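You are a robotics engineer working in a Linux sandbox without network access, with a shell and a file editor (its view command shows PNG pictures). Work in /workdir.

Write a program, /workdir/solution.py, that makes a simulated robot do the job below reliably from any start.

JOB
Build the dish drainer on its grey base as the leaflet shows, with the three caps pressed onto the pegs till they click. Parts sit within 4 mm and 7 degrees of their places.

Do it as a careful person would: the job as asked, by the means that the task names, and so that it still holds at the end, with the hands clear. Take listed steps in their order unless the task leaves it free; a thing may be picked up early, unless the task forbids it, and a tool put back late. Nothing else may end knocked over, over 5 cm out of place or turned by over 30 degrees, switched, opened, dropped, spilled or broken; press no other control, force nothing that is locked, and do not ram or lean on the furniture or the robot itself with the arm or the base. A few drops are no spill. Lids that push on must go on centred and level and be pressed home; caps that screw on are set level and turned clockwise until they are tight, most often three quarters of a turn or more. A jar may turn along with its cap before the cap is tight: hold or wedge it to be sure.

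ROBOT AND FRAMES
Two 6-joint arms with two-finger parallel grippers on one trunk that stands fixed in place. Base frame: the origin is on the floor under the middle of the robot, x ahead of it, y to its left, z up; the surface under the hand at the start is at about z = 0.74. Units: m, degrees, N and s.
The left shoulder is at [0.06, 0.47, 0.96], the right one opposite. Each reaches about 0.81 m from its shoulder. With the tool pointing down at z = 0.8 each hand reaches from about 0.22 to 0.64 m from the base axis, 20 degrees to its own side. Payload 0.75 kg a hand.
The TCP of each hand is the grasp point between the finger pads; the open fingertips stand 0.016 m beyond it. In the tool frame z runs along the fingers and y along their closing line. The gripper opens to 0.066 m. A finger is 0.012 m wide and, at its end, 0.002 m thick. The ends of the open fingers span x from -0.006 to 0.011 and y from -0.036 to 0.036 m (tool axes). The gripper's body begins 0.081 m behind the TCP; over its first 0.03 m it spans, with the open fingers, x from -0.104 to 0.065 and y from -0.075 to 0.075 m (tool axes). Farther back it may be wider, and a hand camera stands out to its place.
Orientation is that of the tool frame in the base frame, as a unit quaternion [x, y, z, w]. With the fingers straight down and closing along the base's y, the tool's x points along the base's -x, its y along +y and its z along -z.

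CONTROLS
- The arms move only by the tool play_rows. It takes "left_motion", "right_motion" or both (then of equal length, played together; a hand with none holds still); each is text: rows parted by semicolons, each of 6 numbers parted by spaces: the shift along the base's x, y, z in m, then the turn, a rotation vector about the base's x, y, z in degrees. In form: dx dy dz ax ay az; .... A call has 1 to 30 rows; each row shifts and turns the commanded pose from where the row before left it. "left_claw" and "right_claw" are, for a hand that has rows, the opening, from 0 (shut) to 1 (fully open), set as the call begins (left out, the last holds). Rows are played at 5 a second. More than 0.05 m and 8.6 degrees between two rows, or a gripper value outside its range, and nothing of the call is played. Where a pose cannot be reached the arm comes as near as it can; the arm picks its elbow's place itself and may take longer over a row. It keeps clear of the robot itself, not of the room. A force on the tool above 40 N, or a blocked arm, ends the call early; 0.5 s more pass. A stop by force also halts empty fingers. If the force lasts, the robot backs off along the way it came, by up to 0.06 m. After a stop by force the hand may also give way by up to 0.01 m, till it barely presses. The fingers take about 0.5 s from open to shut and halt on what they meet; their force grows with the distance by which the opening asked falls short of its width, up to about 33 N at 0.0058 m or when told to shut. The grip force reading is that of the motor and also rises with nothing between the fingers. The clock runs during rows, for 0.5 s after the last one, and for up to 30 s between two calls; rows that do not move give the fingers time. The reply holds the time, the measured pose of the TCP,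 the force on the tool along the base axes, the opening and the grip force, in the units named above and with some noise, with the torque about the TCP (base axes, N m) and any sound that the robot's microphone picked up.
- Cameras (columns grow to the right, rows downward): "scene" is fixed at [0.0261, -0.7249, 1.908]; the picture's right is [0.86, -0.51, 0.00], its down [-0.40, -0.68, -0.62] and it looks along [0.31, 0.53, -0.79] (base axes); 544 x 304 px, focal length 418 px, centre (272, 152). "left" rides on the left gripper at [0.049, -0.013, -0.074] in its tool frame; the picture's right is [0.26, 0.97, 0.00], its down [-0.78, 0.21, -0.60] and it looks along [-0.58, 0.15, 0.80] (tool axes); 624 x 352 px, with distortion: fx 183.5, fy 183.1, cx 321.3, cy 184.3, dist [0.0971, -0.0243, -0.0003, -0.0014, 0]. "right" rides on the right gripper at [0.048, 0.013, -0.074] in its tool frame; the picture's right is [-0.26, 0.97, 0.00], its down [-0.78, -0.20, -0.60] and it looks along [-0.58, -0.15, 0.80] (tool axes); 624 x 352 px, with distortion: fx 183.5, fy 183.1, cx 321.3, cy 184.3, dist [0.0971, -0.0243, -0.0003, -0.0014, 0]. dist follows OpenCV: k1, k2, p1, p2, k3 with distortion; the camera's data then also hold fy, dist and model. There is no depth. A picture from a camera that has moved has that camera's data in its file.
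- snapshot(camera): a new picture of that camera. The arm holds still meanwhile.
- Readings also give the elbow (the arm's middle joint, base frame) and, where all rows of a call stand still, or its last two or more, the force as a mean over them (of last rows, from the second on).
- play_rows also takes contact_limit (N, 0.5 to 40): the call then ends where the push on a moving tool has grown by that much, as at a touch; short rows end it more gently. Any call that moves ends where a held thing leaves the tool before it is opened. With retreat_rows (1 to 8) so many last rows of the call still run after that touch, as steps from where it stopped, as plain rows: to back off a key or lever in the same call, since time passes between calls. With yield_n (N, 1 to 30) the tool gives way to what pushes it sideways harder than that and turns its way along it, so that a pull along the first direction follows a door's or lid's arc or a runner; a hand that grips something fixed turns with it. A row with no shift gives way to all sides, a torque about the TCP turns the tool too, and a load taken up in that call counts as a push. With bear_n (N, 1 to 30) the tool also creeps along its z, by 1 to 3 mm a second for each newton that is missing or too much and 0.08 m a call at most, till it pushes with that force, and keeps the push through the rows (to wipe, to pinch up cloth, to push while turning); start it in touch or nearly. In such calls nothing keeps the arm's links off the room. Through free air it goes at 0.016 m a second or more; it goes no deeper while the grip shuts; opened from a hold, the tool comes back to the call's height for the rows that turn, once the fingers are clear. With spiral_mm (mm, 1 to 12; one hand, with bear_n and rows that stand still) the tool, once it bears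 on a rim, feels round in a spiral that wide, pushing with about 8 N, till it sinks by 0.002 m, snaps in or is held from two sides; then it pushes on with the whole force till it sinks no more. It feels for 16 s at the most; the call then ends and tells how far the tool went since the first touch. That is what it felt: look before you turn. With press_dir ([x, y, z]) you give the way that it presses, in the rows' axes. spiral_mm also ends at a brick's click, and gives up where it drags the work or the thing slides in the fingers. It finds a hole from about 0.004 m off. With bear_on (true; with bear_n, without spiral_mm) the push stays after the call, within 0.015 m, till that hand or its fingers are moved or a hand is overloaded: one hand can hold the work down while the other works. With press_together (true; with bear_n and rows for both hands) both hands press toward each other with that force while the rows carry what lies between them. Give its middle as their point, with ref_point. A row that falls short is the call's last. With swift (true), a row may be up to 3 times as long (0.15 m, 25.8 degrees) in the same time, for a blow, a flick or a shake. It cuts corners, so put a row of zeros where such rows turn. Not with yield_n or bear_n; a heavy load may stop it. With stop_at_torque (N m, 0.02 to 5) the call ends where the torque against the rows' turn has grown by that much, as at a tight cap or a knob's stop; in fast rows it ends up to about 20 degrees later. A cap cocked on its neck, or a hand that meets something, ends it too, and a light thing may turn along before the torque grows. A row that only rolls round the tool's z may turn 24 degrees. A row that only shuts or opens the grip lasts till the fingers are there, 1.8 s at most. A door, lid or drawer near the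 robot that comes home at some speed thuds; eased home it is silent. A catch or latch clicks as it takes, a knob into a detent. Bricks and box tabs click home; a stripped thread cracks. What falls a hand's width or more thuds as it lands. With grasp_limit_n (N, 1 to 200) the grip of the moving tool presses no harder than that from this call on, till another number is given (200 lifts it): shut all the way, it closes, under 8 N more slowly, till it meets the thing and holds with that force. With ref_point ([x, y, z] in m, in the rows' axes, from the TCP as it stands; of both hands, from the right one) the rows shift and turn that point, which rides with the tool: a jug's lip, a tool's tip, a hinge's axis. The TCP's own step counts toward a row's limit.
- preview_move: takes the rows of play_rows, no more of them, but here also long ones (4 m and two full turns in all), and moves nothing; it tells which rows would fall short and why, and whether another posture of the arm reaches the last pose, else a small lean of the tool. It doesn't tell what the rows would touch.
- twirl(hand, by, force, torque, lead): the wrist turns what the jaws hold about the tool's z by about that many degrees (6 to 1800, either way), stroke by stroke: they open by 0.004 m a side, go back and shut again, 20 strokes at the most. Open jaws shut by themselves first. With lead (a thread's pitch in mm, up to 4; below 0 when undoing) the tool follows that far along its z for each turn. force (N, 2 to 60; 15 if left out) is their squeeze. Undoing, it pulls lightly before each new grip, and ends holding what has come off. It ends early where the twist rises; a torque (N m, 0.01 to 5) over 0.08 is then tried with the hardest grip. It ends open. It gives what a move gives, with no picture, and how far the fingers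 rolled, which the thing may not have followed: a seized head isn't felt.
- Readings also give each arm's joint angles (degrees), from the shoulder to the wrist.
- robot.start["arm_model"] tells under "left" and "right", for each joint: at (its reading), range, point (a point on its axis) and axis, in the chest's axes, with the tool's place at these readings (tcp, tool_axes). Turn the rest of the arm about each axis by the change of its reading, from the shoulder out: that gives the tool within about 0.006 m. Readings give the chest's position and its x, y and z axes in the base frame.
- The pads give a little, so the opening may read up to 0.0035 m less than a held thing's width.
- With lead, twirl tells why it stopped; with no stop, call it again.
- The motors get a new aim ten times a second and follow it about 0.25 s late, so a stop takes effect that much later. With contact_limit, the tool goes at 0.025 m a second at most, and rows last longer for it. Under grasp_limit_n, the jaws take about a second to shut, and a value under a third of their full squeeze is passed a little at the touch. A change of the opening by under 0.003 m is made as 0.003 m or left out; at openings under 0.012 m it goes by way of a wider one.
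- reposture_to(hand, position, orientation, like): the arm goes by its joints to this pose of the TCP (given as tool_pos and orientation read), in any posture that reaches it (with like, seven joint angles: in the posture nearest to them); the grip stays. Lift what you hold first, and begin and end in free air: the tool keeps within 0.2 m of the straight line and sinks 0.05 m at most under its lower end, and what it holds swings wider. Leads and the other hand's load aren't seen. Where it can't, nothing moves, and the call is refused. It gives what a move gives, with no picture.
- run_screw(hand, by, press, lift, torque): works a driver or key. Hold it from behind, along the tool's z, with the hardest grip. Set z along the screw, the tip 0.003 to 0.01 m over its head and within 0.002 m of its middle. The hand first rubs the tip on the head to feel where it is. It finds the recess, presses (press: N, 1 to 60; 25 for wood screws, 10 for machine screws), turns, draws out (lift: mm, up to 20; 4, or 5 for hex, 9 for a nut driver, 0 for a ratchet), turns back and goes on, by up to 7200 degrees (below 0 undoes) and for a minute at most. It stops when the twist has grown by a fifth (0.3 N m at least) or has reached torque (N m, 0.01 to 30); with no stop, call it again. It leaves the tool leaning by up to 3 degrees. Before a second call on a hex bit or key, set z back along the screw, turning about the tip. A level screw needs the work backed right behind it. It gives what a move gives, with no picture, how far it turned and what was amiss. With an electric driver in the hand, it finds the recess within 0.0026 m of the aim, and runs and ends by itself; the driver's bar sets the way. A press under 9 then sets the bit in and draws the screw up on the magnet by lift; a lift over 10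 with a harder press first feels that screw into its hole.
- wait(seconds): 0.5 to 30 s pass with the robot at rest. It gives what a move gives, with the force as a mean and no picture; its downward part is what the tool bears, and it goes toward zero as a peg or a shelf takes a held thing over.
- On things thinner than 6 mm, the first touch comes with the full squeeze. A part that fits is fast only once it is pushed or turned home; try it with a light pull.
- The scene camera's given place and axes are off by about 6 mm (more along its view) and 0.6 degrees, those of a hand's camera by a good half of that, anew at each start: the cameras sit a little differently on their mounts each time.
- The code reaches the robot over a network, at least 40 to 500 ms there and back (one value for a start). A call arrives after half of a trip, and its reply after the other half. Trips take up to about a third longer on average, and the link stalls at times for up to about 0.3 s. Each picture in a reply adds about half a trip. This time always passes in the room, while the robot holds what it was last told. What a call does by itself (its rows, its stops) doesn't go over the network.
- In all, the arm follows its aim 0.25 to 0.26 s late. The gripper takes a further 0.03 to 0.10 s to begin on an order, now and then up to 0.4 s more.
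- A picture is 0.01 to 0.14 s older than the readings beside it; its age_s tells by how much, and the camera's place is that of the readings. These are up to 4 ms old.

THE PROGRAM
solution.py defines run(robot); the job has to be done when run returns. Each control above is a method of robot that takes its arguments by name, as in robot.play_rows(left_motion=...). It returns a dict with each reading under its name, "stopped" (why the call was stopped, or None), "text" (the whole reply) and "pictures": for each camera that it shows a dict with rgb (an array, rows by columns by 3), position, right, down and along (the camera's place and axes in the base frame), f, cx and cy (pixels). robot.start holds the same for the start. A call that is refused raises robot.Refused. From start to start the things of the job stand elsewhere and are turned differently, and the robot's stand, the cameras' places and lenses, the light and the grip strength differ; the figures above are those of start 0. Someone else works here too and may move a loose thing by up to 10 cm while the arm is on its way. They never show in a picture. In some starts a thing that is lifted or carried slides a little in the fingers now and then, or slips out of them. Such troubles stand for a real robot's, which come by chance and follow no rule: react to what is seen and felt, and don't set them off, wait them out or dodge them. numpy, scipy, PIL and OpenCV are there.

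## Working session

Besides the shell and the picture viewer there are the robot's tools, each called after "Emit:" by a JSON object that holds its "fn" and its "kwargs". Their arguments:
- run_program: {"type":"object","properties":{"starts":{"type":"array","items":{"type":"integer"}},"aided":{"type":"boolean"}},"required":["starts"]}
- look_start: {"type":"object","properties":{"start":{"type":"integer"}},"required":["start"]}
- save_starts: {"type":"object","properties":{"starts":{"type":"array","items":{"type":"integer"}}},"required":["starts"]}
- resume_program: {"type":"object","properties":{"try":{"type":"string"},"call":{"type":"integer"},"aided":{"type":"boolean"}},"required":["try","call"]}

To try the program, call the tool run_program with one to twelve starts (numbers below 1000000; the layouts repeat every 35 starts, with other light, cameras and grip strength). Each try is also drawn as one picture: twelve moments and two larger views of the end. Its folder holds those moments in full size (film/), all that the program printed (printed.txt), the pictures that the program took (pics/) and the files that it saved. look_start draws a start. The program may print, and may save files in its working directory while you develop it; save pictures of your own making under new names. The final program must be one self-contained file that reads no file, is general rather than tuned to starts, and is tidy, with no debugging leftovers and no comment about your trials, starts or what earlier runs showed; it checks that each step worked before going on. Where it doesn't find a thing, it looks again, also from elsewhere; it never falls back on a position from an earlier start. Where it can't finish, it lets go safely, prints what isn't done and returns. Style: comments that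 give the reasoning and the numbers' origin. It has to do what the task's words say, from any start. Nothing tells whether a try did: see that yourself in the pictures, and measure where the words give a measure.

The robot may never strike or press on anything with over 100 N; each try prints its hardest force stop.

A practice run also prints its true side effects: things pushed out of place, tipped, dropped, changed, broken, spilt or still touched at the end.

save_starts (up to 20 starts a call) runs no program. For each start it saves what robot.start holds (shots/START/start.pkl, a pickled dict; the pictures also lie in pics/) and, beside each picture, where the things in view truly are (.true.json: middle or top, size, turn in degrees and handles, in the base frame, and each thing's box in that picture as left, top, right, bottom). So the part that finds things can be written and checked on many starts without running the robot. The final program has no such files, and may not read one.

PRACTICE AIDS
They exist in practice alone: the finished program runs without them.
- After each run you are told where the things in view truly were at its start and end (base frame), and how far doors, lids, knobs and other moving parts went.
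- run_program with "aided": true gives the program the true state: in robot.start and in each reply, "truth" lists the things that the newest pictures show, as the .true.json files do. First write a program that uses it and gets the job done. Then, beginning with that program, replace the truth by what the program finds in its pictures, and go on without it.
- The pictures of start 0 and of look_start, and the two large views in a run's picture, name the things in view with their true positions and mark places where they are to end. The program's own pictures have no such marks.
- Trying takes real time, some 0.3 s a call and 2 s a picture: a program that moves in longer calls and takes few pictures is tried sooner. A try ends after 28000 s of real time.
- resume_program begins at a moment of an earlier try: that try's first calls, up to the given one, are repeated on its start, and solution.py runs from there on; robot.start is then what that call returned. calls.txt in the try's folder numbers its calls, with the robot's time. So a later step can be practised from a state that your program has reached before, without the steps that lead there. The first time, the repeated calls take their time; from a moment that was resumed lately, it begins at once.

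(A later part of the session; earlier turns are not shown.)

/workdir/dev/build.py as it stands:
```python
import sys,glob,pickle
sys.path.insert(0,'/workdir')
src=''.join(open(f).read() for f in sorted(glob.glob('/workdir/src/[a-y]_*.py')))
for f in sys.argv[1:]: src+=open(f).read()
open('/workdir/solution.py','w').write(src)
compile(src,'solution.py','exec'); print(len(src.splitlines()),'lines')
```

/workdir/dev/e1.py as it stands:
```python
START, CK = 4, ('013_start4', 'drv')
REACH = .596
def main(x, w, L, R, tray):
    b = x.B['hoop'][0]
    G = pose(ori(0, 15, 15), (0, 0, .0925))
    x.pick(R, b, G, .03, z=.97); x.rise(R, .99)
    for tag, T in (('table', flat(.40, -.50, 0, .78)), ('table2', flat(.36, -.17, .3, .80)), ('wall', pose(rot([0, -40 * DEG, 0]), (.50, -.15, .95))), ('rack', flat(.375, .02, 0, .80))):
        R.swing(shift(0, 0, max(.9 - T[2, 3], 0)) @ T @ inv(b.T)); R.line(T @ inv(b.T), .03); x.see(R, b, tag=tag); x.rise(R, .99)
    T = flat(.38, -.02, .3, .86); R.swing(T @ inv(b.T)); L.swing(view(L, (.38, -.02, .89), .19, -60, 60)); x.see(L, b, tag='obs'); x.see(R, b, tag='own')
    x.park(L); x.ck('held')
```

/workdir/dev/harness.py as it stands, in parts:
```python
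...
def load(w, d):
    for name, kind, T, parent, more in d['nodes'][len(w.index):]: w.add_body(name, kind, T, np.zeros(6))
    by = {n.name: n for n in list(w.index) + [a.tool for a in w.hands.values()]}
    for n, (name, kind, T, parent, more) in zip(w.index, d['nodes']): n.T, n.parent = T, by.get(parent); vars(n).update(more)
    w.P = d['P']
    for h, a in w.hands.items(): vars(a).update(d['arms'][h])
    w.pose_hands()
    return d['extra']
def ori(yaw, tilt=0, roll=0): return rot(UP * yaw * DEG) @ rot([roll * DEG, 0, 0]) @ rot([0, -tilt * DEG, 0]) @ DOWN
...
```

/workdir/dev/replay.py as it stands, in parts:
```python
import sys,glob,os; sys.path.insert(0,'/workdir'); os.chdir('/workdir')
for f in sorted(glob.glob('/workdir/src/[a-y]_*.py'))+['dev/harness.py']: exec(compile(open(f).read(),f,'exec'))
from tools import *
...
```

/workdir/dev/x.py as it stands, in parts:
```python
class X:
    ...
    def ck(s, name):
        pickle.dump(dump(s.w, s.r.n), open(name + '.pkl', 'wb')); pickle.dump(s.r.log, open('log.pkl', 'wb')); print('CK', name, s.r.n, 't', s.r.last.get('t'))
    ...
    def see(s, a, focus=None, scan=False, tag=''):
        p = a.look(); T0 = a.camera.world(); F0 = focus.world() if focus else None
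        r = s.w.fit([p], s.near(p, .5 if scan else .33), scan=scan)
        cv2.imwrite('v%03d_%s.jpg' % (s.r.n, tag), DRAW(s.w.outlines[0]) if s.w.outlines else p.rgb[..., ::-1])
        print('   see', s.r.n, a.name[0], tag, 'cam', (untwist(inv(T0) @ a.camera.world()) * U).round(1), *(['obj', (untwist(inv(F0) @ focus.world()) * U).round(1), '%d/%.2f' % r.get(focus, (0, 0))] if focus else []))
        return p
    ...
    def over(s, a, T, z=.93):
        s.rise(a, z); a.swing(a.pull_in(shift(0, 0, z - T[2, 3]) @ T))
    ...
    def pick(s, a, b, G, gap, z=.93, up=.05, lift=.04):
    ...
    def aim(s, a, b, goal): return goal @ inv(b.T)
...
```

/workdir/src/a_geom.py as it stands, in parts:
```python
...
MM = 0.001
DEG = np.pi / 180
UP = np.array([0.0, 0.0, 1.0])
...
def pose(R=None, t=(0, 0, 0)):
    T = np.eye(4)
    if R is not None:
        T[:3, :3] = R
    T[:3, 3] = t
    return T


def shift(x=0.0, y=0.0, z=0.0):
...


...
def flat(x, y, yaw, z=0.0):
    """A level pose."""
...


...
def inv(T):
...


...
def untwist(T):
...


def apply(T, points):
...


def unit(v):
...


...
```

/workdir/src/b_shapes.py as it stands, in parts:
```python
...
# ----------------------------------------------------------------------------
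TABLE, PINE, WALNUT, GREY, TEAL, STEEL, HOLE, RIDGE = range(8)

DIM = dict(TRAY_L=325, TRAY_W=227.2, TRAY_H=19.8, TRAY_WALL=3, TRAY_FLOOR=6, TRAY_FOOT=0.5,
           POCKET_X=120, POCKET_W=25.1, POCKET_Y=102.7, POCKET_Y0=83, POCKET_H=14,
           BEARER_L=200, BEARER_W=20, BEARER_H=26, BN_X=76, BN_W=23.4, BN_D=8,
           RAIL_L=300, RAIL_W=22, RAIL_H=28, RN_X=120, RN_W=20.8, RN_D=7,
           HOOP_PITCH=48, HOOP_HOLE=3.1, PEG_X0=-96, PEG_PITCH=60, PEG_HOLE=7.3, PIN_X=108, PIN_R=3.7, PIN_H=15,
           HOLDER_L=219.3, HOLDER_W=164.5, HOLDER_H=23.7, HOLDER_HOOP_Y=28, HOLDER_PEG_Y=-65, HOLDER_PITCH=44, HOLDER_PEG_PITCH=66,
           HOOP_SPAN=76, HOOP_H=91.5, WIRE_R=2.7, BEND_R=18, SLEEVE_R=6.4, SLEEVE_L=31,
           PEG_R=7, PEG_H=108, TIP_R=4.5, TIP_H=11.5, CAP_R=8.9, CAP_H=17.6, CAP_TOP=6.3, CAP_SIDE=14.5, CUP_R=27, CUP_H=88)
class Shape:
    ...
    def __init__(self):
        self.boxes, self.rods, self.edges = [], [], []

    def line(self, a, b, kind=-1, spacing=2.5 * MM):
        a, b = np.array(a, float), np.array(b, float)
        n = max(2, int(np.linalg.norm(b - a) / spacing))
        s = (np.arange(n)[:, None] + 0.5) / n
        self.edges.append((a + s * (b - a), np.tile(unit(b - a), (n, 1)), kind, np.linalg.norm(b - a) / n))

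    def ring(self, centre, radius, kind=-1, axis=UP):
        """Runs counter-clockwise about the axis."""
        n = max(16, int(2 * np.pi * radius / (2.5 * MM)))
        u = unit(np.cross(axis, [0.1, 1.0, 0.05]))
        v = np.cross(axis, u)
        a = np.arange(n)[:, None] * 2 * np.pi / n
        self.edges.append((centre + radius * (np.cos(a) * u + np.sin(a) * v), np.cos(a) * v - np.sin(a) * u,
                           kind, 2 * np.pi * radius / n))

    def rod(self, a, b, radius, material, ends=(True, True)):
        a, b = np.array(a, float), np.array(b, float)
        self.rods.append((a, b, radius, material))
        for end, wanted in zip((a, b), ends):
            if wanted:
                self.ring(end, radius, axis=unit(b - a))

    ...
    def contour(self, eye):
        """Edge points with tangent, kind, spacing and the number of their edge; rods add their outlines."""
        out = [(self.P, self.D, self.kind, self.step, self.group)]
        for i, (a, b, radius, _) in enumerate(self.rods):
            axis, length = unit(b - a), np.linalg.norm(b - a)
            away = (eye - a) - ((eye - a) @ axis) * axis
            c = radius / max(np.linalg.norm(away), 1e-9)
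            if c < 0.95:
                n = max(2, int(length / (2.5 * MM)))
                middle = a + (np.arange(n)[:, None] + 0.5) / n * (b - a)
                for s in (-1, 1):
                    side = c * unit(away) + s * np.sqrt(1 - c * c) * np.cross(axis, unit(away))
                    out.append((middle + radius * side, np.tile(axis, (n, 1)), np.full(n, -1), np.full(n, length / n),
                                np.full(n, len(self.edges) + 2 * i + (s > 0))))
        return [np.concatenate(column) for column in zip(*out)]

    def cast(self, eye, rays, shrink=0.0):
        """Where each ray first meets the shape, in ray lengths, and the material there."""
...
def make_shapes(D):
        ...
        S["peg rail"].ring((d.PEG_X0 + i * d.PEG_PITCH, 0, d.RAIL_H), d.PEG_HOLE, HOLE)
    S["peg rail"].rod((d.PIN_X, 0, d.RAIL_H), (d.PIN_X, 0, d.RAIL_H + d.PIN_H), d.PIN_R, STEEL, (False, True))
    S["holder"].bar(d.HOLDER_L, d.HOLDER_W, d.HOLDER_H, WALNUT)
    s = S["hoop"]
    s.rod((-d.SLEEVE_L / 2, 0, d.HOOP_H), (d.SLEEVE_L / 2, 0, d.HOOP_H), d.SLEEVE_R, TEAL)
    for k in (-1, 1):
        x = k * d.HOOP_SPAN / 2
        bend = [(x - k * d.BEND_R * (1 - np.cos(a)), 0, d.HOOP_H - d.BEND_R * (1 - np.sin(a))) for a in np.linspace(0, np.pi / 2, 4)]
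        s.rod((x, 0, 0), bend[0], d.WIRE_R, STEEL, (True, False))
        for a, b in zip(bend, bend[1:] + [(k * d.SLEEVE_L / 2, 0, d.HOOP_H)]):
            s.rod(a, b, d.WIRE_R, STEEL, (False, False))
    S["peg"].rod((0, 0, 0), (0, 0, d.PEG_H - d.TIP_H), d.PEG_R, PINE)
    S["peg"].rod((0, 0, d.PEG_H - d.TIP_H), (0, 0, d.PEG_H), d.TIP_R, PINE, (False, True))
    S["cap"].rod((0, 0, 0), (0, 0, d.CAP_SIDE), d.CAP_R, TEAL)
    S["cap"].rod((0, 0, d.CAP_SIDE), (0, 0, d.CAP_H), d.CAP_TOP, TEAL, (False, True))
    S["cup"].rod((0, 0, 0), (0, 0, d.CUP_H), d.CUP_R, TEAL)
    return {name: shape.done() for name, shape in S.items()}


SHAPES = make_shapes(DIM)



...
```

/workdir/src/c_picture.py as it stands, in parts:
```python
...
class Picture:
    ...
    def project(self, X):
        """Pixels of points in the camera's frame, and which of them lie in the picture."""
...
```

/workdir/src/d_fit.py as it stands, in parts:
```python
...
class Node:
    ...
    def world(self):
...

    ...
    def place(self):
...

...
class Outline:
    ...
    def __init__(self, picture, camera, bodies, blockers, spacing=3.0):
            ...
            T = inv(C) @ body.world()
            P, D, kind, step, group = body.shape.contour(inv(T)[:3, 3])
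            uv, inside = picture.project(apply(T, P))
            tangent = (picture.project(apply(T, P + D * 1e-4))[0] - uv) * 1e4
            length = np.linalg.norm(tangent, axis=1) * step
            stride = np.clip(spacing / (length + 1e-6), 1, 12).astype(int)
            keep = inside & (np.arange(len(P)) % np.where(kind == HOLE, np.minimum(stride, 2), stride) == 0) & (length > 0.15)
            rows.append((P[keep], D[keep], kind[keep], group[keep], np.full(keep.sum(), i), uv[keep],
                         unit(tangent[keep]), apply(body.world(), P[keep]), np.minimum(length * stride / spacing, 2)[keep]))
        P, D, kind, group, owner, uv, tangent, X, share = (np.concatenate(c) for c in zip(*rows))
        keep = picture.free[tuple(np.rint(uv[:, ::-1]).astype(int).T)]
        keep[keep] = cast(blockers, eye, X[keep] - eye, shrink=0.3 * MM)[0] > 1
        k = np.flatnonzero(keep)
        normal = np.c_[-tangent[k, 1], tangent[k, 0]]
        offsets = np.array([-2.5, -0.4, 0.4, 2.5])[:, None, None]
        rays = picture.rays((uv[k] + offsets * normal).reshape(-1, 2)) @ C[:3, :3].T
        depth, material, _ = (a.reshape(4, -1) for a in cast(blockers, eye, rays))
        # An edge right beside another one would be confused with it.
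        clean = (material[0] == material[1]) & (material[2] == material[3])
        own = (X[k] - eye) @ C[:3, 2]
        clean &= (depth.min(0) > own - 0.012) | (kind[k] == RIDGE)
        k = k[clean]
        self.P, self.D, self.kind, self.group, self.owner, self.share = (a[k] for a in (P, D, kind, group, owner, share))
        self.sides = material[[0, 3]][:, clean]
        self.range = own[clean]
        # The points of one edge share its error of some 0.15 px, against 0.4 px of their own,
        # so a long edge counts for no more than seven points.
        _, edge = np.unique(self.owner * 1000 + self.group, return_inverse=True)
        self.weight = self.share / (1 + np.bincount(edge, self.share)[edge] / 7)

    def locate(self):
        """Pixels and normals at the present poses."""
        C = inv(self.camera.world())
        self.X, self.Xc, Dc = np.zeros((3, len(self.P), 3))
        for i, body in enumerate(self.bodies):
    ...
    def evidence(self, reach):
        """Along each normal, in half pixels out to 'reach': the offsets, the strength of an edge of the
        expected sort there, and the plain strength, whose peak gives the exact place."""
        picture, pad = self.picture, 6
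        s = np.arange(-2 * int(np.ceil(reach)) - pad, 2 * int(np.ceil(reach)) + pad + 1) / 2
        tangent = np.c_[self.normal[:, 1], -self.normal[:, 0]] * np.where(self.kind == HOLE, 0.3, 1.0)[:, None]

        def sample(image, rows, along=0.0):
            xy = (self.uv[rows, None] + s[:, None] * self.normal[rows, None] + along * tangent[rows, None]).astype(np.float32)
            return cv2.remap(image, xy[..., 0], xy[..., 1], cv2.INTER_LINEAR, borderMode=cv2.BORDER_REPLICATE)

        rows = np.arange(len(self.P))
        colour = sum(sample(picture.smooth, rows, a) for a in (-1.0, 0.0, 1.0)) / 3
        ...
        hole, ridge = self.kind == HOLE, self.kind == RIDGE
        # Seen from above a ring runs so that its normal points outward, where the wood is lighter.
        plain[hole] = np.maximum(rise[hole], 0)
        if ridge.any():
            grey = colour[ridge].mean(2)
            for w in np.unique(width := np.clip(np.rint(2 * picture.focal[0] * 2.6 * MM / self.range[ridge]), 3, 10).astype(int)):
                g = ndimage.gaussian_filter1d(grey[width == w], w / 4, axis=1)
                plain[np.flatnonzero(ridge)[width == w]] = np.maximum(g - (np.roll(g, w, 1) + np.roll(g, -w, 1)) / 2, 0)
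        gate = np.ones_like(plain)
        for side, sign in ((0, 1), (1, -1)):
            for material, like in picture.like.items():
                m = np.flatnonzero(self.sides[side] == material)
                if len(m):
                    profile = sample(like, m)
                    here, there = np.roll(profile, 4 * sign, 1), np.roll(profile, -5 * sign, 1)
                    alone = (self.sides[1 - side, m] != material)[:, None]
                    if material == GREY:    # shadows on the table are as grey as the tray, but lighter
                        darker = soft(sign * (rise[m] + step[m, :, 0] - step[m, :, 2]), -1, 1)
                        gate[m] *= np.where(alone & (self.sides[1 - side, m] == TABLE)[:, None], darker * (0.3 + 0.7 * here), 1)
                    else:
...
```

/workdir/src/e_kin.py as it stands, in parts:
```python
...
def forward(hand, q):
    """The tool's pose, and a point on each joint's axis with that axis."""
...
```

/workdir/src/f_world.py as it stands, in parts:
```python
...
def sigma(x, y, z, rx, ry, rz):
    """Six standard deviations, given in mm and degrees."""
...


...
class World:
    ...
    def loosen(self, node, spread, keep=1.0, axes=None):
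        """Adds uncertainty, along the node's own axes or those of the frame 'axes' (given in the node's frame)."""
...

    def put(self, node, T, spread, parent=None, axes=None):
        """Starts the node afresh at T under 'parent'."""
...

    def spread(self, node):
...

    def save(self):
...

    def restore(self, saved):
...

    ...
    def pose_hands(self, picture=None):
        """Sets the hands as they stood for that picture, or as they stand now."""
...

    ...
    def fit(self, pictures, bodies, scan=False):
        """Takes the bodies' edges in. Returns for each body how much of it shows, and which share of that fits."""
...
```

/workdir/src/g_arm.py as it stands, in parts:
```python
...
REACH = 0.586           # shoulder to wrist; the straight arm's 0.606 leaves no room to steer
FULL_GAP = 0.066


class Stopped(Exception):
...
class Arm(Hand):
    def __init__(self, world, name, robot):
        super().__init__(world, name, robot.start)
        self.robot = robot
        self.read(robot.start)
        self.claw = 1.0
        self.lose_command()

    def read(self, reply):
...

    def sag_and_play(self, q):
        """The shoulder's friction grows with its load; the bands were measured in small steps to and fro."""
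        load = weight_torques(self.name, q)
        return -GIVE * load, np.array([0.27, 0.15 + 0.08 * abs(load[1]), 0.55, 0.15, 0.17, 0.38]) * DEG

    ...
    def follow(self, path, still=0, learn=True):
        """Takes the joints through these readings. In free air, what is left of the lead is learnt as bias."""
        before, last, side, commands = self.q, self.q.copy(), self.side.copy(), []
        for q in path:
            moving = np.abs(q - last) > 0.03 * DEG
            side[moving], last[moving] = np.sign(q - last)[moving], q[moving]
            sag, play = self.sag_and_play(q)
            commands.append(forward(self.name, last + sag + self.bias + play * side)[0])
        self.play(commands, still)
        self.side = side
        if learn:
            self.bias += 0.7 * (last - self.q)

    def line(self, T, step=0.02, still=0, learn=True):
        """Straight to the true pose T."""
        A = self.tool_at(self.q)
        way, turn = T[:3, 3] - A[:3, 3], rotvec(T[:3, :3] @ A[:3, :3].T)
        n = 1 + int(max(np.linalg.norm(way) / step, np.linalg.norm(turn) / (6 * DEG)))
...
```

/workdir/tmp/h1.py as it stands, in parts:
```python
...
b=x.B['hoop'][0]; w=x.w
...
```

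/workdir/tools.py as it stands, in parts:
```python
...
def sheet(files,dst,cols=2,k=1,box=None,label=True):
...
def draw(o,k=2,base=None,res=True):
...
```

View /workdir/tmp/a.png

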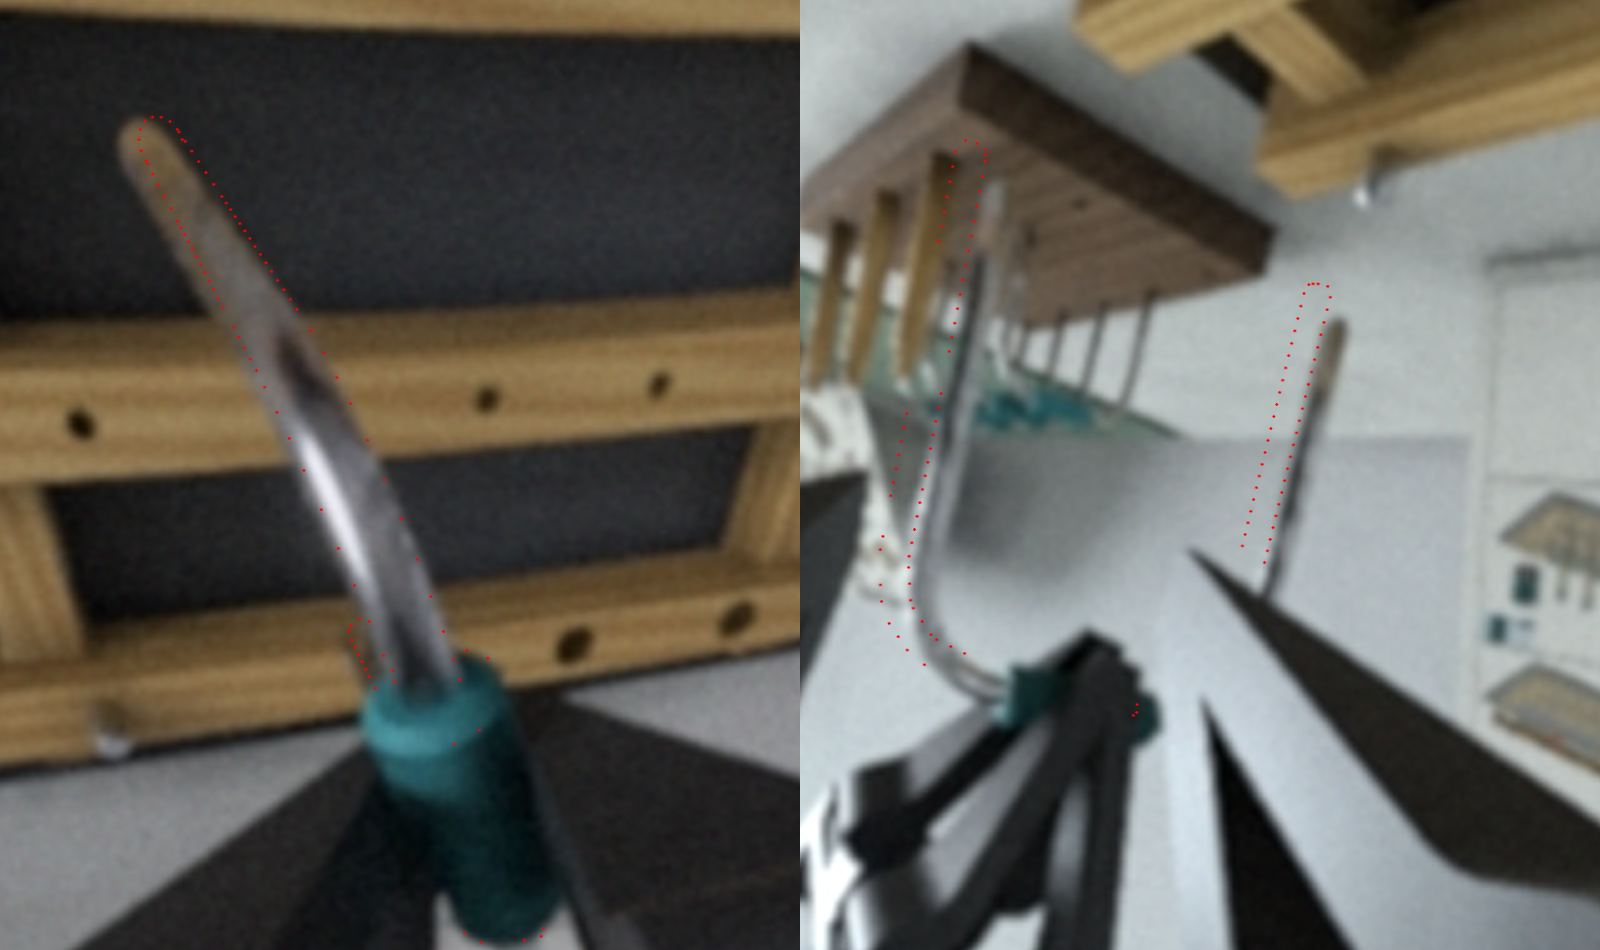

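```bash
cd /workdir; export OMP_NUM_THREADS=1; python3 - <<'E'
s=open('src/b_shapes.py').read()
s=s.replace("TABLE, PINE, WALNUT, GREY, TEAL, STEEL, HOLE, RIDGE = range(8)","TABLE, PINE, WALNUT, GREY, TEAL, STEEL, HOLE, RIDGE, WIRE = range(9)")
s=s.replace('''        for i, (a, b, radius, _) in enumerate(self.rods):
            axis, length = unit(b - a), np.linalg.norm(b - a)
            away = (eye - a) - ((eye - a) @ axis) * axis
            c = radius / max(np.linalg.norm(away), 1e-9)
            if c < 0.95:
                n = max(2, int(length / (2.5 * MM)))
                middle = a + (np.arange(n)[:, None] + 0.5) / n * (b - a)
                for s in (-1, 1):
                    side = c * unit(away) + s * np.sqrt(1 - c * c) * np.cross(axis, unit(away))
                    out.append((middle + radius * side, np.tile(axis, (n, 1)), np.full(n, -1), np.full(n, length / n),
                                np.full(n, len(self.edges) + 2 * i + (s > 0))))
''','''        for i, (a, b, radius, material) in enumerate(self.rods):
            axis, length = unit(b - a), np.linalg.norm(b - a)
            away = (eye - a) - ((eye - a) @ axis) * axis
            c = radius / max(np.linalg.norm(away), 1e-9)
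            if c < 0.95:
                n = max(2, int(length / (2.5 * MM)))
                middle = a + (np.arange(n)[:, None] + 0.5) / n * (b - a)
                across = np.sqrt(1 - c * c) * np.cross(axis, unit(away))
                sides = [unit(away)] if material == STEEL else [c * unit(away) + across, c * unit(away) - across]
                for k, side in enumerate(sides):
                    out.append((middle + radius * side, np.tile(axis, (n, 1)), np.full(n, WIRE if material == STEEL else -1),
                                np.full(n, length / n), np.full(n, len(self.edges) + 2 * i + k)))
''')
s=s.replace('"""Edge points with tangent, kind, spacing and the number of their edge; rods add their outlines."""','''"""Edge points with tangent, kind, spacing and the number of their edge. Rods add their two outlines,
        but wires their middle line: a wire mirrors its surroundings, and only both edges together tell it."""''')
s=s.replace("WIRE_R=2.7","WIRE_R=3.0")
open('src/b_shapes.py','w').write(s)
s=open('src/d_fit.py').read()
old=s[s.index("        offsets = np.array([-2.5"):s.index("        # The points of one edge share")]
new='''        own = (X[k] - eye) @ C[:3, 2]
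        across = WIRE_R * unit(np.cross(X[k] - eye, along[k]))
        half = np.abs(((picture.project(apply(inv(C), X[k] + across))[0] - uv[k]) * normal).sum(1)) * (kind[k] == WIRE)
        offsets = np.array([-2.5, -0.4, 0.4, 2.5])[:, None] + np.array([-1, -1, 1, 1])[:, None] * 1.15 * half
        rays = picture.rays((uv[k] + offsets[..., None] * normal).reshape(-1, 2)) @ C[:3, :3].T
        depth, material, _ = (a.reshape(4, -1) for a in cast(blockers, eye, rays))
        # An edge right beside another one would be confused with it, and steel vanishes before the wood it mirrors.
        clean = (material[0] == material[1]) & (material[2] == material[3])
        clean &= (depth.min(0) > own - 0.012) | (kind[k] == RIDGE)
        steel = (material == STEEL).any(0) | (kind[k] == WIRE)
        clean &= ~(steel & np.isin(material, (PINE, WALNUT)).any(0)) & ~((kind[k] == WIRE) & (material == STEEL).any(0))
        k = k[clean]
        self.P, self.D, self.kind, self.group, self.owner, self.share = (a[k] for a in (P, D, kind, group, owner, share))
        self.sides, self.range, self.half = material[[0, 3]][:, clean], own[clean], half[clean]
'''
s=s.replace(old,new)
s=s.replace("apply(body.world(), P[keep]), np.minimum(length * stride / spacing, 2)[keep]))","apply(body.world(), P[keep]), D[keep] @ body.world()[:3, :3].T,\n                         np.minimum(length * stride / spacing, 2)[keep]))")
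s=s.replace("tangent, X, share = (","tangent, X, along, share = (")
s=s.replace("picture, pad = self.picture, 6\n","picture, pad = self.picture, 6 + int(2 * self.half.max())\n")
s=s.replace('''        gate = np.ones_like(plain)
''','''        wire, width = self.kind == WIRE, np.maximum(np.rint(2 * self.half), 2).astype(int)
        for w in np.unique(width[wire]):
            m = wire & (width == w)
            g = plain[m] / (plain[m] + 8)
            pair = [sum(np.roll(g, k * d, 1) for k in (-1, 1)) / 2 for d in (w, w + 5)]
            strength = np.clip(pair[0] - 0.6 * pair[1], 0, 0.95)
            plain[m] = 8 * strength / (1 - strength)
        gate = np.ones_like(plain)
''')
s=s.replace("m = np.flatnonzero(self.sides[side] == material)","m = np.flatnonzero((self.sides[side] == material) & ~wire)")
open('src/d_fit.py','w').write(s)
s=open('src/b_shapes.py').read()
s=s.replace("SHAPES = make_shapes(DIM)\n","SHAPES = make_shapes(DIM)\nWIRE_R = DIM['WIRE_R'] * MM\n")
open('src/b_shapes.py','w').write(s)
E
cat > tmp/h2.py <<'E'
__name__='x'; exec(open('/workdir/tmp/h1.py').read())
R=x.R; T0=b.T.copy(); base=w.save()
def show(p,k=5,box=(230,10,390,200)):
    o=w.outlines[0]; w.pose_hands(p); return draw(o,k)[box[1]*k:box[3]*k,box[0]*k:box[2]*k]
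ims=[]
for i,p in enumerate(PICS[2:]):
    w.restore(base); w.put(b,T0,sigma(1,.3,1,2,2,.4),R.tool,inv(T0))
    w.loosen(p.hand.slack,sigma(2,2,2,.4,.4,.4))
    r0=w.fit([p],[e for e in w.bodies if e is not b and e.kind not in('hoop','peg')],scan=True)
    sl=untwist(p.hand.slack.T)*U
    r=w.fit([p],[b],scan=True)
    print(i,r[b],'feet',(apply(inv(T0)@b.T,[(-.038,0,0),(.038,0,0),(0,0,.0915)])-[(-.038,0,0),(.038,0,0),(0,0,.0915)]).ravel()*1000,'sd',w.spread(b)*U,'slack',sl)
    if i in(1,5,6): ims.append(show(p,4,(270,50,430,240) if i==5 else (230,10,390,200)))
sheet(ims,'tmp/a.png',3)
E
python3 tmp/h2.py | tail -7
```

```text
0 (np.float64(8.459147451703629), np.float64(0.9334216361757802)) feet [-0.11  0.09 -0.06 -0.11  0.14 -0.22  0.09  0.09 -0.14] sd [2.15 2.59 0.59 1.58 1.09 0.51] slack [-0.54 -0.15  0.17  0.08 -0.04  0.17]
1 (np.float64(25.723653916456293), np.float64(0.9237770569387924)) feet [ 1.56 -0.37 -0.83  1.55 -0.59  0.32  0.17  0.03 -0.27] sd [0.55 0.46 0.47 0.25 0.4  0.29] slack [ 0.06  0.52  0.1   0.03 -0.15 -0.  ]
2 (np.float64(25.72710797514002), np.float64(0.739186383238697)) feet [ 1.4   0.2  -0.77  1.39  0.04  0.38  0.01  0.04 -0.21] sd [0.65 0.61 0.47 0.37 0.47 0.29] slack [-0.44 -0.16 -0.46 -0.02  0.05  0.05]
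3 (np.float64(25.759000988443617), np.float64(0.8636794758496632)) feet [ 1.29 -0.61 -0.58  1.29 -0.78  0.24  0.3   0.06 -0.18] sd [0.37 0.4  0.44 0.22 0.36 0.26] slack [ 0.4  -0.02 -0.3   0.06  0.12 -0.02]
4 (np.float64(17.91485274903493), np.float64(0.9625088863911878)) feet [ 1.33 -1.28 -0.49  1.32 -1.81  0.63 -0.01 -0.07  0.05] sd [0.75 0.47 0.52 0.29 0.41 0.28] slack [-0.15 -0.09  0.06 -0.1  -0.1  -0.1 ]
5 (np.float64(15.628672678476024), np.float64(0.7717511778883583)) feet [-1.27 -0.4   0.41 -1.27 -0.21 -0.51 -0.16  0.01 -0.06] sd [1.18 1.42 0.64 0.86 0.89 0.55] slack [ 1.76 -5.67 -0.    1.22  0.37 -0.23]
6 (np.float64(19.154686581373618), np.float64(0.9426504505729909)) feet [ 0.94 -1.66 -0.28  0.94 -2.26  0.44  0.1  -0.07  0.06] sd [0.32 0.39 0.46 0.21 0.33 0.33] slack [-0.3   0.49 -0.02  0.07  0.04 -0.  ]
```

View /workdir/tmp/a.png

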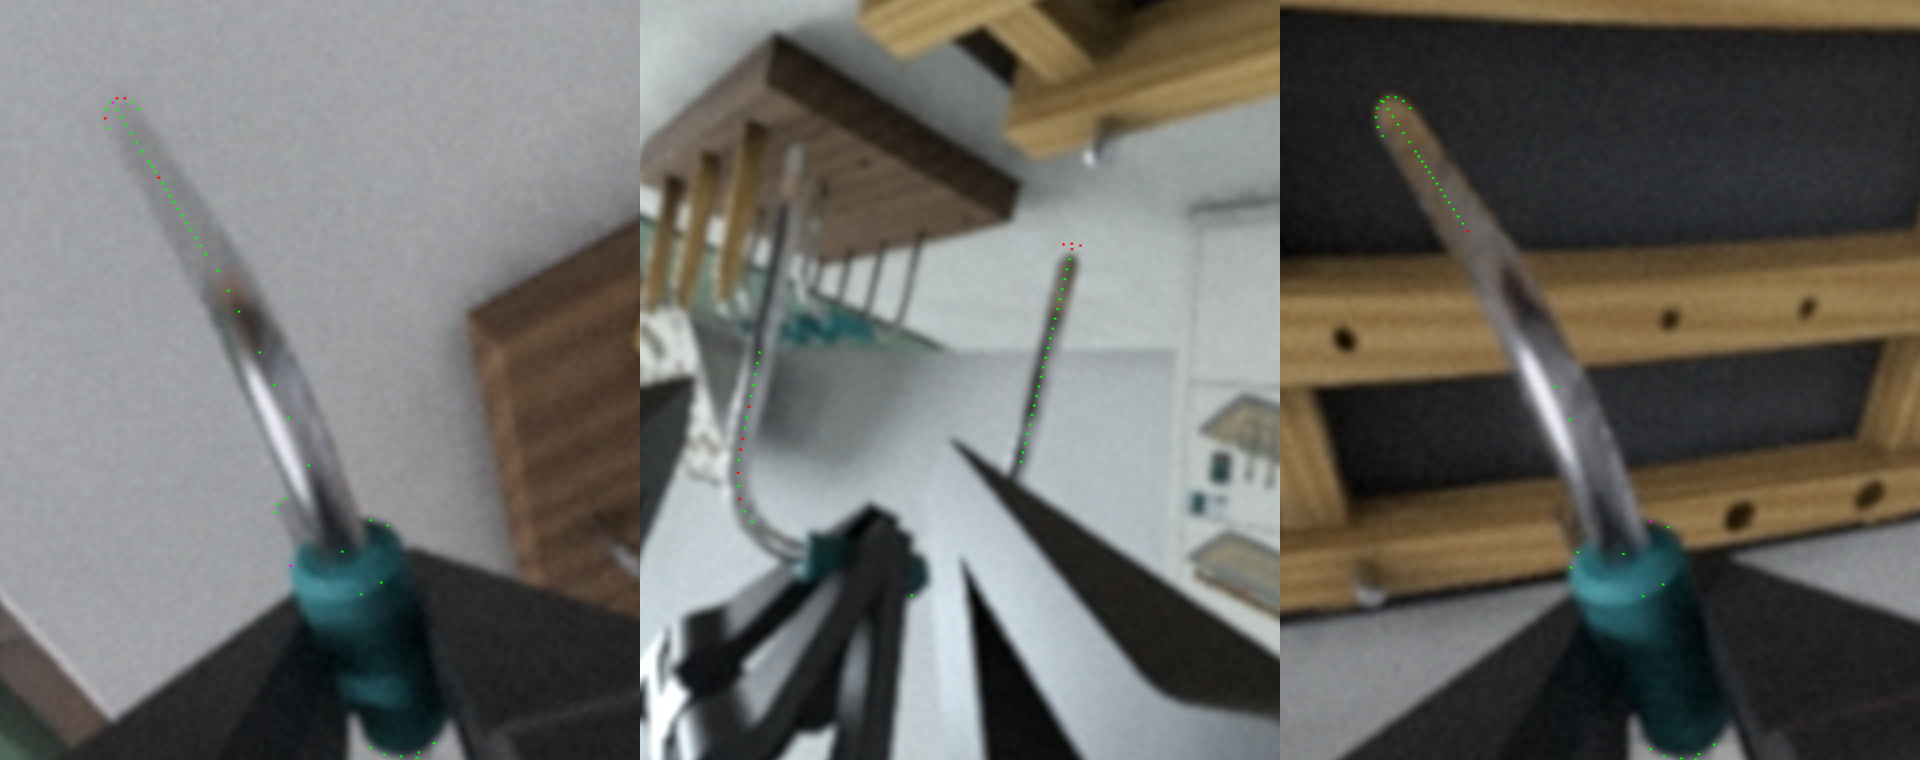

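```bash
cd /workdir; export OMP_NUM_THREADS=1; python3 - <<'E'
s=open('src/b_shapes.py').read()
s=s.replace("self.boxes, self.rods, self.edges = [], [], []","self.boxes, self.rods, self.balls, self.edges = [], [], [], []")
old=s[s.index("    def ring(self"):s.index("    def rod(self")]
new='''    @staticmethod
    def circle(centre, radius, axis):
        """Points and tangents, counter-clockwise about the axis."""
        n = max(16, int(2 * np.pi * radius / (2.5 * MM)))
        u = unit(np.cross(axis, [0.1, 1.0, 0.05]))
        v = np.cross(axis, u)
        a = np.arange(n)[:, None] * 2 * np.pi / n
        return centre + radius * (np.cos(a) * u + np.sin(a) * v), np.cos(a) * v - np.sin(a) * u

    def ring(self, centre, radius, kind=-1, axis=UP):
        P, D = self.circle(centre, radius, axis)
        self.edges.append((P, D, kind, 2 * np.pi * radius / len(P)))

'''
s=s.replace(old,new)
s=s.replace('''        return [np.concatenate(column) for column in zip(*out)]''','''        for i, (centre, radius) in enumerate(self.balls):
            P, D = self.circle(centre, radius, unit(eye - centre))
            P, D = P[P[:, 2] < centre[2]], D[P[:, 2] < centre[2]]
            out.append((P, D, np.full(len(P), -1), np.full(len(P), 0.4 * radius), np.full(len(P), 900 + i)))
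        return [np.concatenate(column) for column in zip(*out)]''')
s=s.replace('''        s.rod((x, 0, 0), bend[0], d.WIRE_R, STEEL, (True, False))
''','''        s.rod((x, 0, d.WIRE_R), bend[0], d.WIRE_R, STEEL, (False, False))
        s.balls.append((np.array([x, 0, d.WIRE_R]), d.WIRE_R))
''')
open('src/b_shapes.py','w').write(s)
s=open('src/g_arm.py').read()
s=s.replace("np.array([0.27, 0.15 + 0.08 * abs(load[1]), 0.55, 0.15, 0.17, 0.38]) * DEG","np.array([0.3, 0.11 * abs(load[1]) + 0.03, 0.58, 0.1, 0.1, 0.36]) * DEG + self.wide")
s=s.replace("        self.claw = 1.0\n","        self.claw, self.wide = 1.0, np.zeros(6)\n")
old=s[s.index("        before, last, side, commands"):s.index("    def line(self")]
new='''        before, last, side, commands = self.q, self.q.copy(), self.side.copy(), []
        for q in path:
            moving = np.abs(q - last) > STILL
            side[moving], last[moving] = np.sign(q - last)[moving], q[moving]
            sag, play = self.sag_and_play(q)
            commands.append(forward(self.name, last + sag + self.bias + play * side)[0])
        self.play(commands, still)
        self.side = side
        if learn:
            short = (last - self.q) * (last != before)
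            far = np.abs(last - before).max() > 8 * DEG
            self.bias += short * (0.6 if far else np.array([0.4, 0.4, 0.35, 0.25, 0.25, 0.25]))
            self.wide += short * side * (0.03 if far else 0.08)

'''
s=s.replace(old,new).replace("FULL_GAP = 0.066\n","FULL_GAP = 0.066\nSTILL = np.array([0.03, 0.04, 0.06, 0.1, 0.08, 0.15]) * DEG    # not worth a move: each is some 0.3 mm at the tool\n")
open('src/g_arm.py','w').write(s)
s=open('dev/harness.py').read(); s=s.replace("vars(a).update(d['arms'][h])","vars(a).update(d['arms'][h])"); open('dev/harness.py','w').write(s)
E
cat >> dev/x.py <<'E'
def regrip(x, a, b, k=1.):
    T = b.T; x.w.loosen(b, sigma(.5, .2, .5, 1.5, 1., .2) * k, axes=inv(T))
def feet(b, goal): return (apply(inv(goal) @ b.world(), [(-.038, 0, 0), (.038, 0, 0)]) - [(-.038, 0, 0), (.038, 0, 0)]).ravel().round(4) * 1000
E
cat > dev/e1.py <<'E'
START, CK = 4, ('013_start4', 'drv')
REACH = .596
def main(x, w, L, R, tray):
    b = x.B['hoop'][0]; rails = sorted(x.B['hoop rail'], key=lambda b: b.place()[0])
    def goal(i=0, depth=.0, dx=0, dy=0):
        A, B = (apply(r.world(), (i * .048, 0, .028)) for r in rails)
        return flat(*((A + B) / 2)[:2], np.arctan2(*(B - A)[1::-1]), .785 - depth) @ shift(dx * MM, dy * MM)
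    G = pose(ori(0, 12, 12), (0, 0, .0925))
    x.pick(R, b, G, .03, z=.97); x.over(R, x.aim(R, b, goal()), 1.)
    for n, (dx, dy) in enumerate(((0, 0), (0, 1), (0, -1), (1, 0), (-1, 0), (0, 2), (0, -2), (2, 0), (-2, 0), (0, 3), (3, 0))):
        R.line(x.aim(R, b, goal(depth=-.03, dx=22)), .02); regrip(x, R, b); x.see(R, b, True, 'show')
        if n == 0: x.ck('shown')
        R.line(x.aim(R, b, goal(depth=-.010, dx=dx, dy=dy)), .02)
        R.line(x.aim(R, b, goal(depth=-.006, dx=dx, dy=dy)), .02)
        if n == 0: x.see(R, b, tag='hover')
        R.line(x.aim(R, b, goal(depth=-.002, dx=dx, dy=dy)), .02); f0 = feet(b, goal())
        R.line(x.aim(R, b, goal(depth=.006, dx=dx, dy=dy)), .002, learn=False); f1 = feet(b, goal())
        print('PECK', dx, dy, f0, f1, R.force)
        if n == 0 and f1[2] < -3:
            for d in (.012, .018, .024, .028):
                R.line(x.aim(R, b, goal(depth=d)), .003, learn=False); print('  deeper', d, feet(b, goal()), R.force)
        R.line(shift(0, 0, .008 - feet(b, goal())[2] * MM) @ R.tool.T, .004, learn=False)
E
python3 dev/build.py dev/harness.py dev/x.py dev/e1.py
```

```text
1158 lines
```

Emit:
{"fn": "resume_program", "kwargs": {"try": "013_start4", "call": 330}}

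```text
start 4: the program ran to its end; ended at 512 s after 99 calls; force stops 0; side effects: drainer hoop0 is still touched; picture: runs/015_start4/film.png
truly, at the start (base frame, m): drainer base middle [0.459, 0.038, 0.75], turned -92.0 degrees; notched bearer middle [0.37, 0.42, 0.753], turned -103.0 degrees; notched bearer middle [0.41, 0.515, 0.753], turned -87.0 degrees; hoop rail middle [0.407, 0.253, 0.754], turned 0.0 degrees; hoop rail middle [0.433, 0.302, 0.754], turned 2.0 degrees; peg rail middle [0.426, 0.356, 0.761], turned 1.0 degrees; plate hoop middle [0.528, -0.23, 0.794], turned -86.0 degrees; plate hoop middle [0.531, -0.274, 0.794], turned -86.0 degrees; plate hoop middle [0.535, -0.318, 0.794], turned -86.0 degrees; plate hoop middle [0.538, -0.361, 0.794], turned -86.0 degrees; plate hoop middle [0.541, -0.405, 0.794], turned -86.0 degrees; glass peg middle [0.437, -0.259, 0.8], turned -86.0 degrees; glass peg middle [0.442, -0.325, 0.8], turned -86.0 degrees; glass peg middle [0.447, -0.39, 0.8], turned -86.0 degrees; cutlery cup middle [0.325, -0.261, 0.785], turned -74.0 degrees; peg cap middle [0.286, -0.378, 0.749], turned 116.0 degrees
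truly, at the end (base frame, m): drainer base middle [0.409, 0.044, 0.75], turned -91.0 degrees; notched bearer middle [0.411, 0.163, 0.759], turned -91.0 degrees; notched bearer middle [0.407, -0.077, 0.759], turned -91.0 degrees; hoop rail middle [0.333, 0.045, 0.771], turned -91.0 degrees; hoop rail middle [0.409, 0.043, 0.771], turned -91.0 degrees; peg rail middle [0.485, 0.042, 0.778], turned -91.0 degrees; plate hoop middle [0.375, 0.031, 0.851], turned -92.0 degrees; plate hoop middle [0.531, -0.274, 0.794], turned -86.0 degrees; plate hoop middle [0.534, -0.318, 0.794], turned -86.0 degrees; plate hoop middle [0.538, -0.362, 0.794], turned -86.0 degrees; plate hoop middle [0.541, -0.405, 0.794], turned -86.0 degrees; glass peg middle [0.437, -0.259, 0.8], turned -86.0 degrees; glass peg middle [0.442, -0.325, 0.8], turned -86.0 degrees; glass peg middle [0.447, -0.391, 0.8], turned -86.0 degrees; cutlery cup middle [0.325, -0.261, 0.785], turned -74.0 degrees; peg cap middle [0.247, -0.108, 0.749], turned 126.0 degrees
-0.1  0.1 -0.1 -0.  -0.  -0. ] obj [-0.9  0.  -0.   0.   0.7  0.2] 7/1.00
   see 349 r show cam [ 0.1  0.4  0.2  0.   0.1 -0.1] obj [ 1.3 -0.  -0.1 -0.2 -0.4  0.1] 19/0.93
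CK shown 349 t None
   see 352 r hover cam [-0.1 -0.1  0.   0.   0.  -0. ] obj [-0.   0.1 -0.1  0.  -0.   0.1] 15/0.95
PECK 0 0 [ 0.4 -1.  -1.3  0.4 -1.  -1.2] [ 0.1  0.  -5.6  0.1 -0.  -5.6] [-4.4 -8.4  1. ]
  deeper 0.012 [  0.1   1.6 -12.3   0.1   1.4 -12.1] [2.1 2.6 2.7]
  deeper 0.018 [  0.6   2.3 -17.6   0.6   2.5 -17.2] [0.6 2.6 3.9]
  deeper 0.024 [  1.7   5.1 -18.2   1.7   5.3 -17.5] [-3.7 -1.4  7. ]
  deeper 0.028 [  2.5   9.7 -19.    2.5  10.2 -17.9] [ 2.   6.1 10.1]
   see 361 r show cam [-0.1 -0.2 -0.2  0.   0.  -0. ] obj [-0.1 -0.4  0.3 -0.2 -0.  -0. ] 19/0.54
PECK 0 1 [ 0.6 -0.1 -0.9  0.6 -0.7 -0.8] [ 1.3  4.2 -2.1  1.3  4.1 -1.4] [2.7 6.5 7.9]
   see 368 r show cam [-0.1 -0.1 -0.   0.   0.  -0. ] obj [0.  0.1 0.2 0.2 0.  0.1] 19/0.48
PECK 0 -1 [-1.5 -2.5  0.3 -1.5 -2.4 -0. ] [ 1.4  0.5 -1.7  1.4  0.7 -1.4] [-0.4 -0.5  6.5]
   see 375 r show cam [-0.1  0.  -0.1  0.   0.  -0. ] obj [-0.5  0.   0.2  0.1  0.3  0.2] 17/0.36
PECK 1 0 [-0.1 -0.3  0.8 -0.1 -0.7  0.7] [ 2.6  1.8 -1.9  2.6  1.8 -1.7] [1.  5.3 6.6]
   see 382 r show cam [-0. -0. -0. -0.  0. -0.] obj [ 0.1  0.2  0.1  0.1 -0.1  0.1] 16/0.56
PECK -1 0 [-1.3  0.4  3.6 -1.3  0.5  3.6] [-0.   1.3 -2.  -0.   1.6 -1.6] [ 1.2 -0.1  3.8]
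   see 389 r show cam [-0. -0. -0. -0.  0. -0.] obj [-0.2  0.6  0.1  0.3  0.1  0.2] 17/0.45
PECK 0 2 [ 0.4  0.9 -0.3  0.4  0.7 -0.4] [ 1.1  3.5 -2.2  1.1  3.4 -2.1] [3.3 5.8 6.3]
   see 396 r show cam [-0.   0.  -0.1  0.   0.  -0. ] obj [-0.2  0.4  0.1  0.3  0.1  0.1] 17/0.47
PECK 0 -2 [-0.1 -4.   1.1 -0.1 -4.5  0.9] [ 1.   0.5 -2.8  1.   0.3 -2.6] [2.7 7.2 6.4]
   see 403 r show cam [ 0.  -0.1 -0.   0.   0.   0. ] obj [-0.1  0.6  0.1  0.3  0.   0. ] 19/0.46
PECK 2 0 [ 0.9 -0.3  0.1  0.9 -1.  -0.2] [ 2.5  1.9 -3.3  2.5  1.3 -3.2] [3.6 9.5 9. ]
   see 410 r show cam [-0.1  0.  -0.  -0.   0.  -0. ] obj [-0.1  0.1  0.3  0.2  0.   0.1] 17/0.49
PECK -2 0 [-2.5 -0.7  2.6 -2.5 -0.7  2.5] [-2.7  3.1 -4.7 -2.7  3.3 -4.4] [5.1 9.8 7.4]
   see 417 r show cam [-0.  -0.1 -0.1  0.   0.   0. ] obj [-0.1  0.5  0.2  0.3 -0.   0. ] 17/0.44
PECK 0 3 [-0.7  1.8 -1.5 -0.7  1.9 -1.6] [-0.7  1.9 -4.9 -0.7  2.1 -5. ] [-3.8 -5.   3.9]
   see 424 r show cam [-0.1 -0.1 -0.  -0.   0.  -0. ] obj [-0.1 -0.1  0.1 -0.  -0.1 -0. ] 17/0.52
PECK 3 0 [ 2.7 -0.4 -1.3  2.7 -0.2 -1.3] [ 3.5  1.2 -5.5  3.5  1.5 -5.4] [1.5 4.6 5.4]
```

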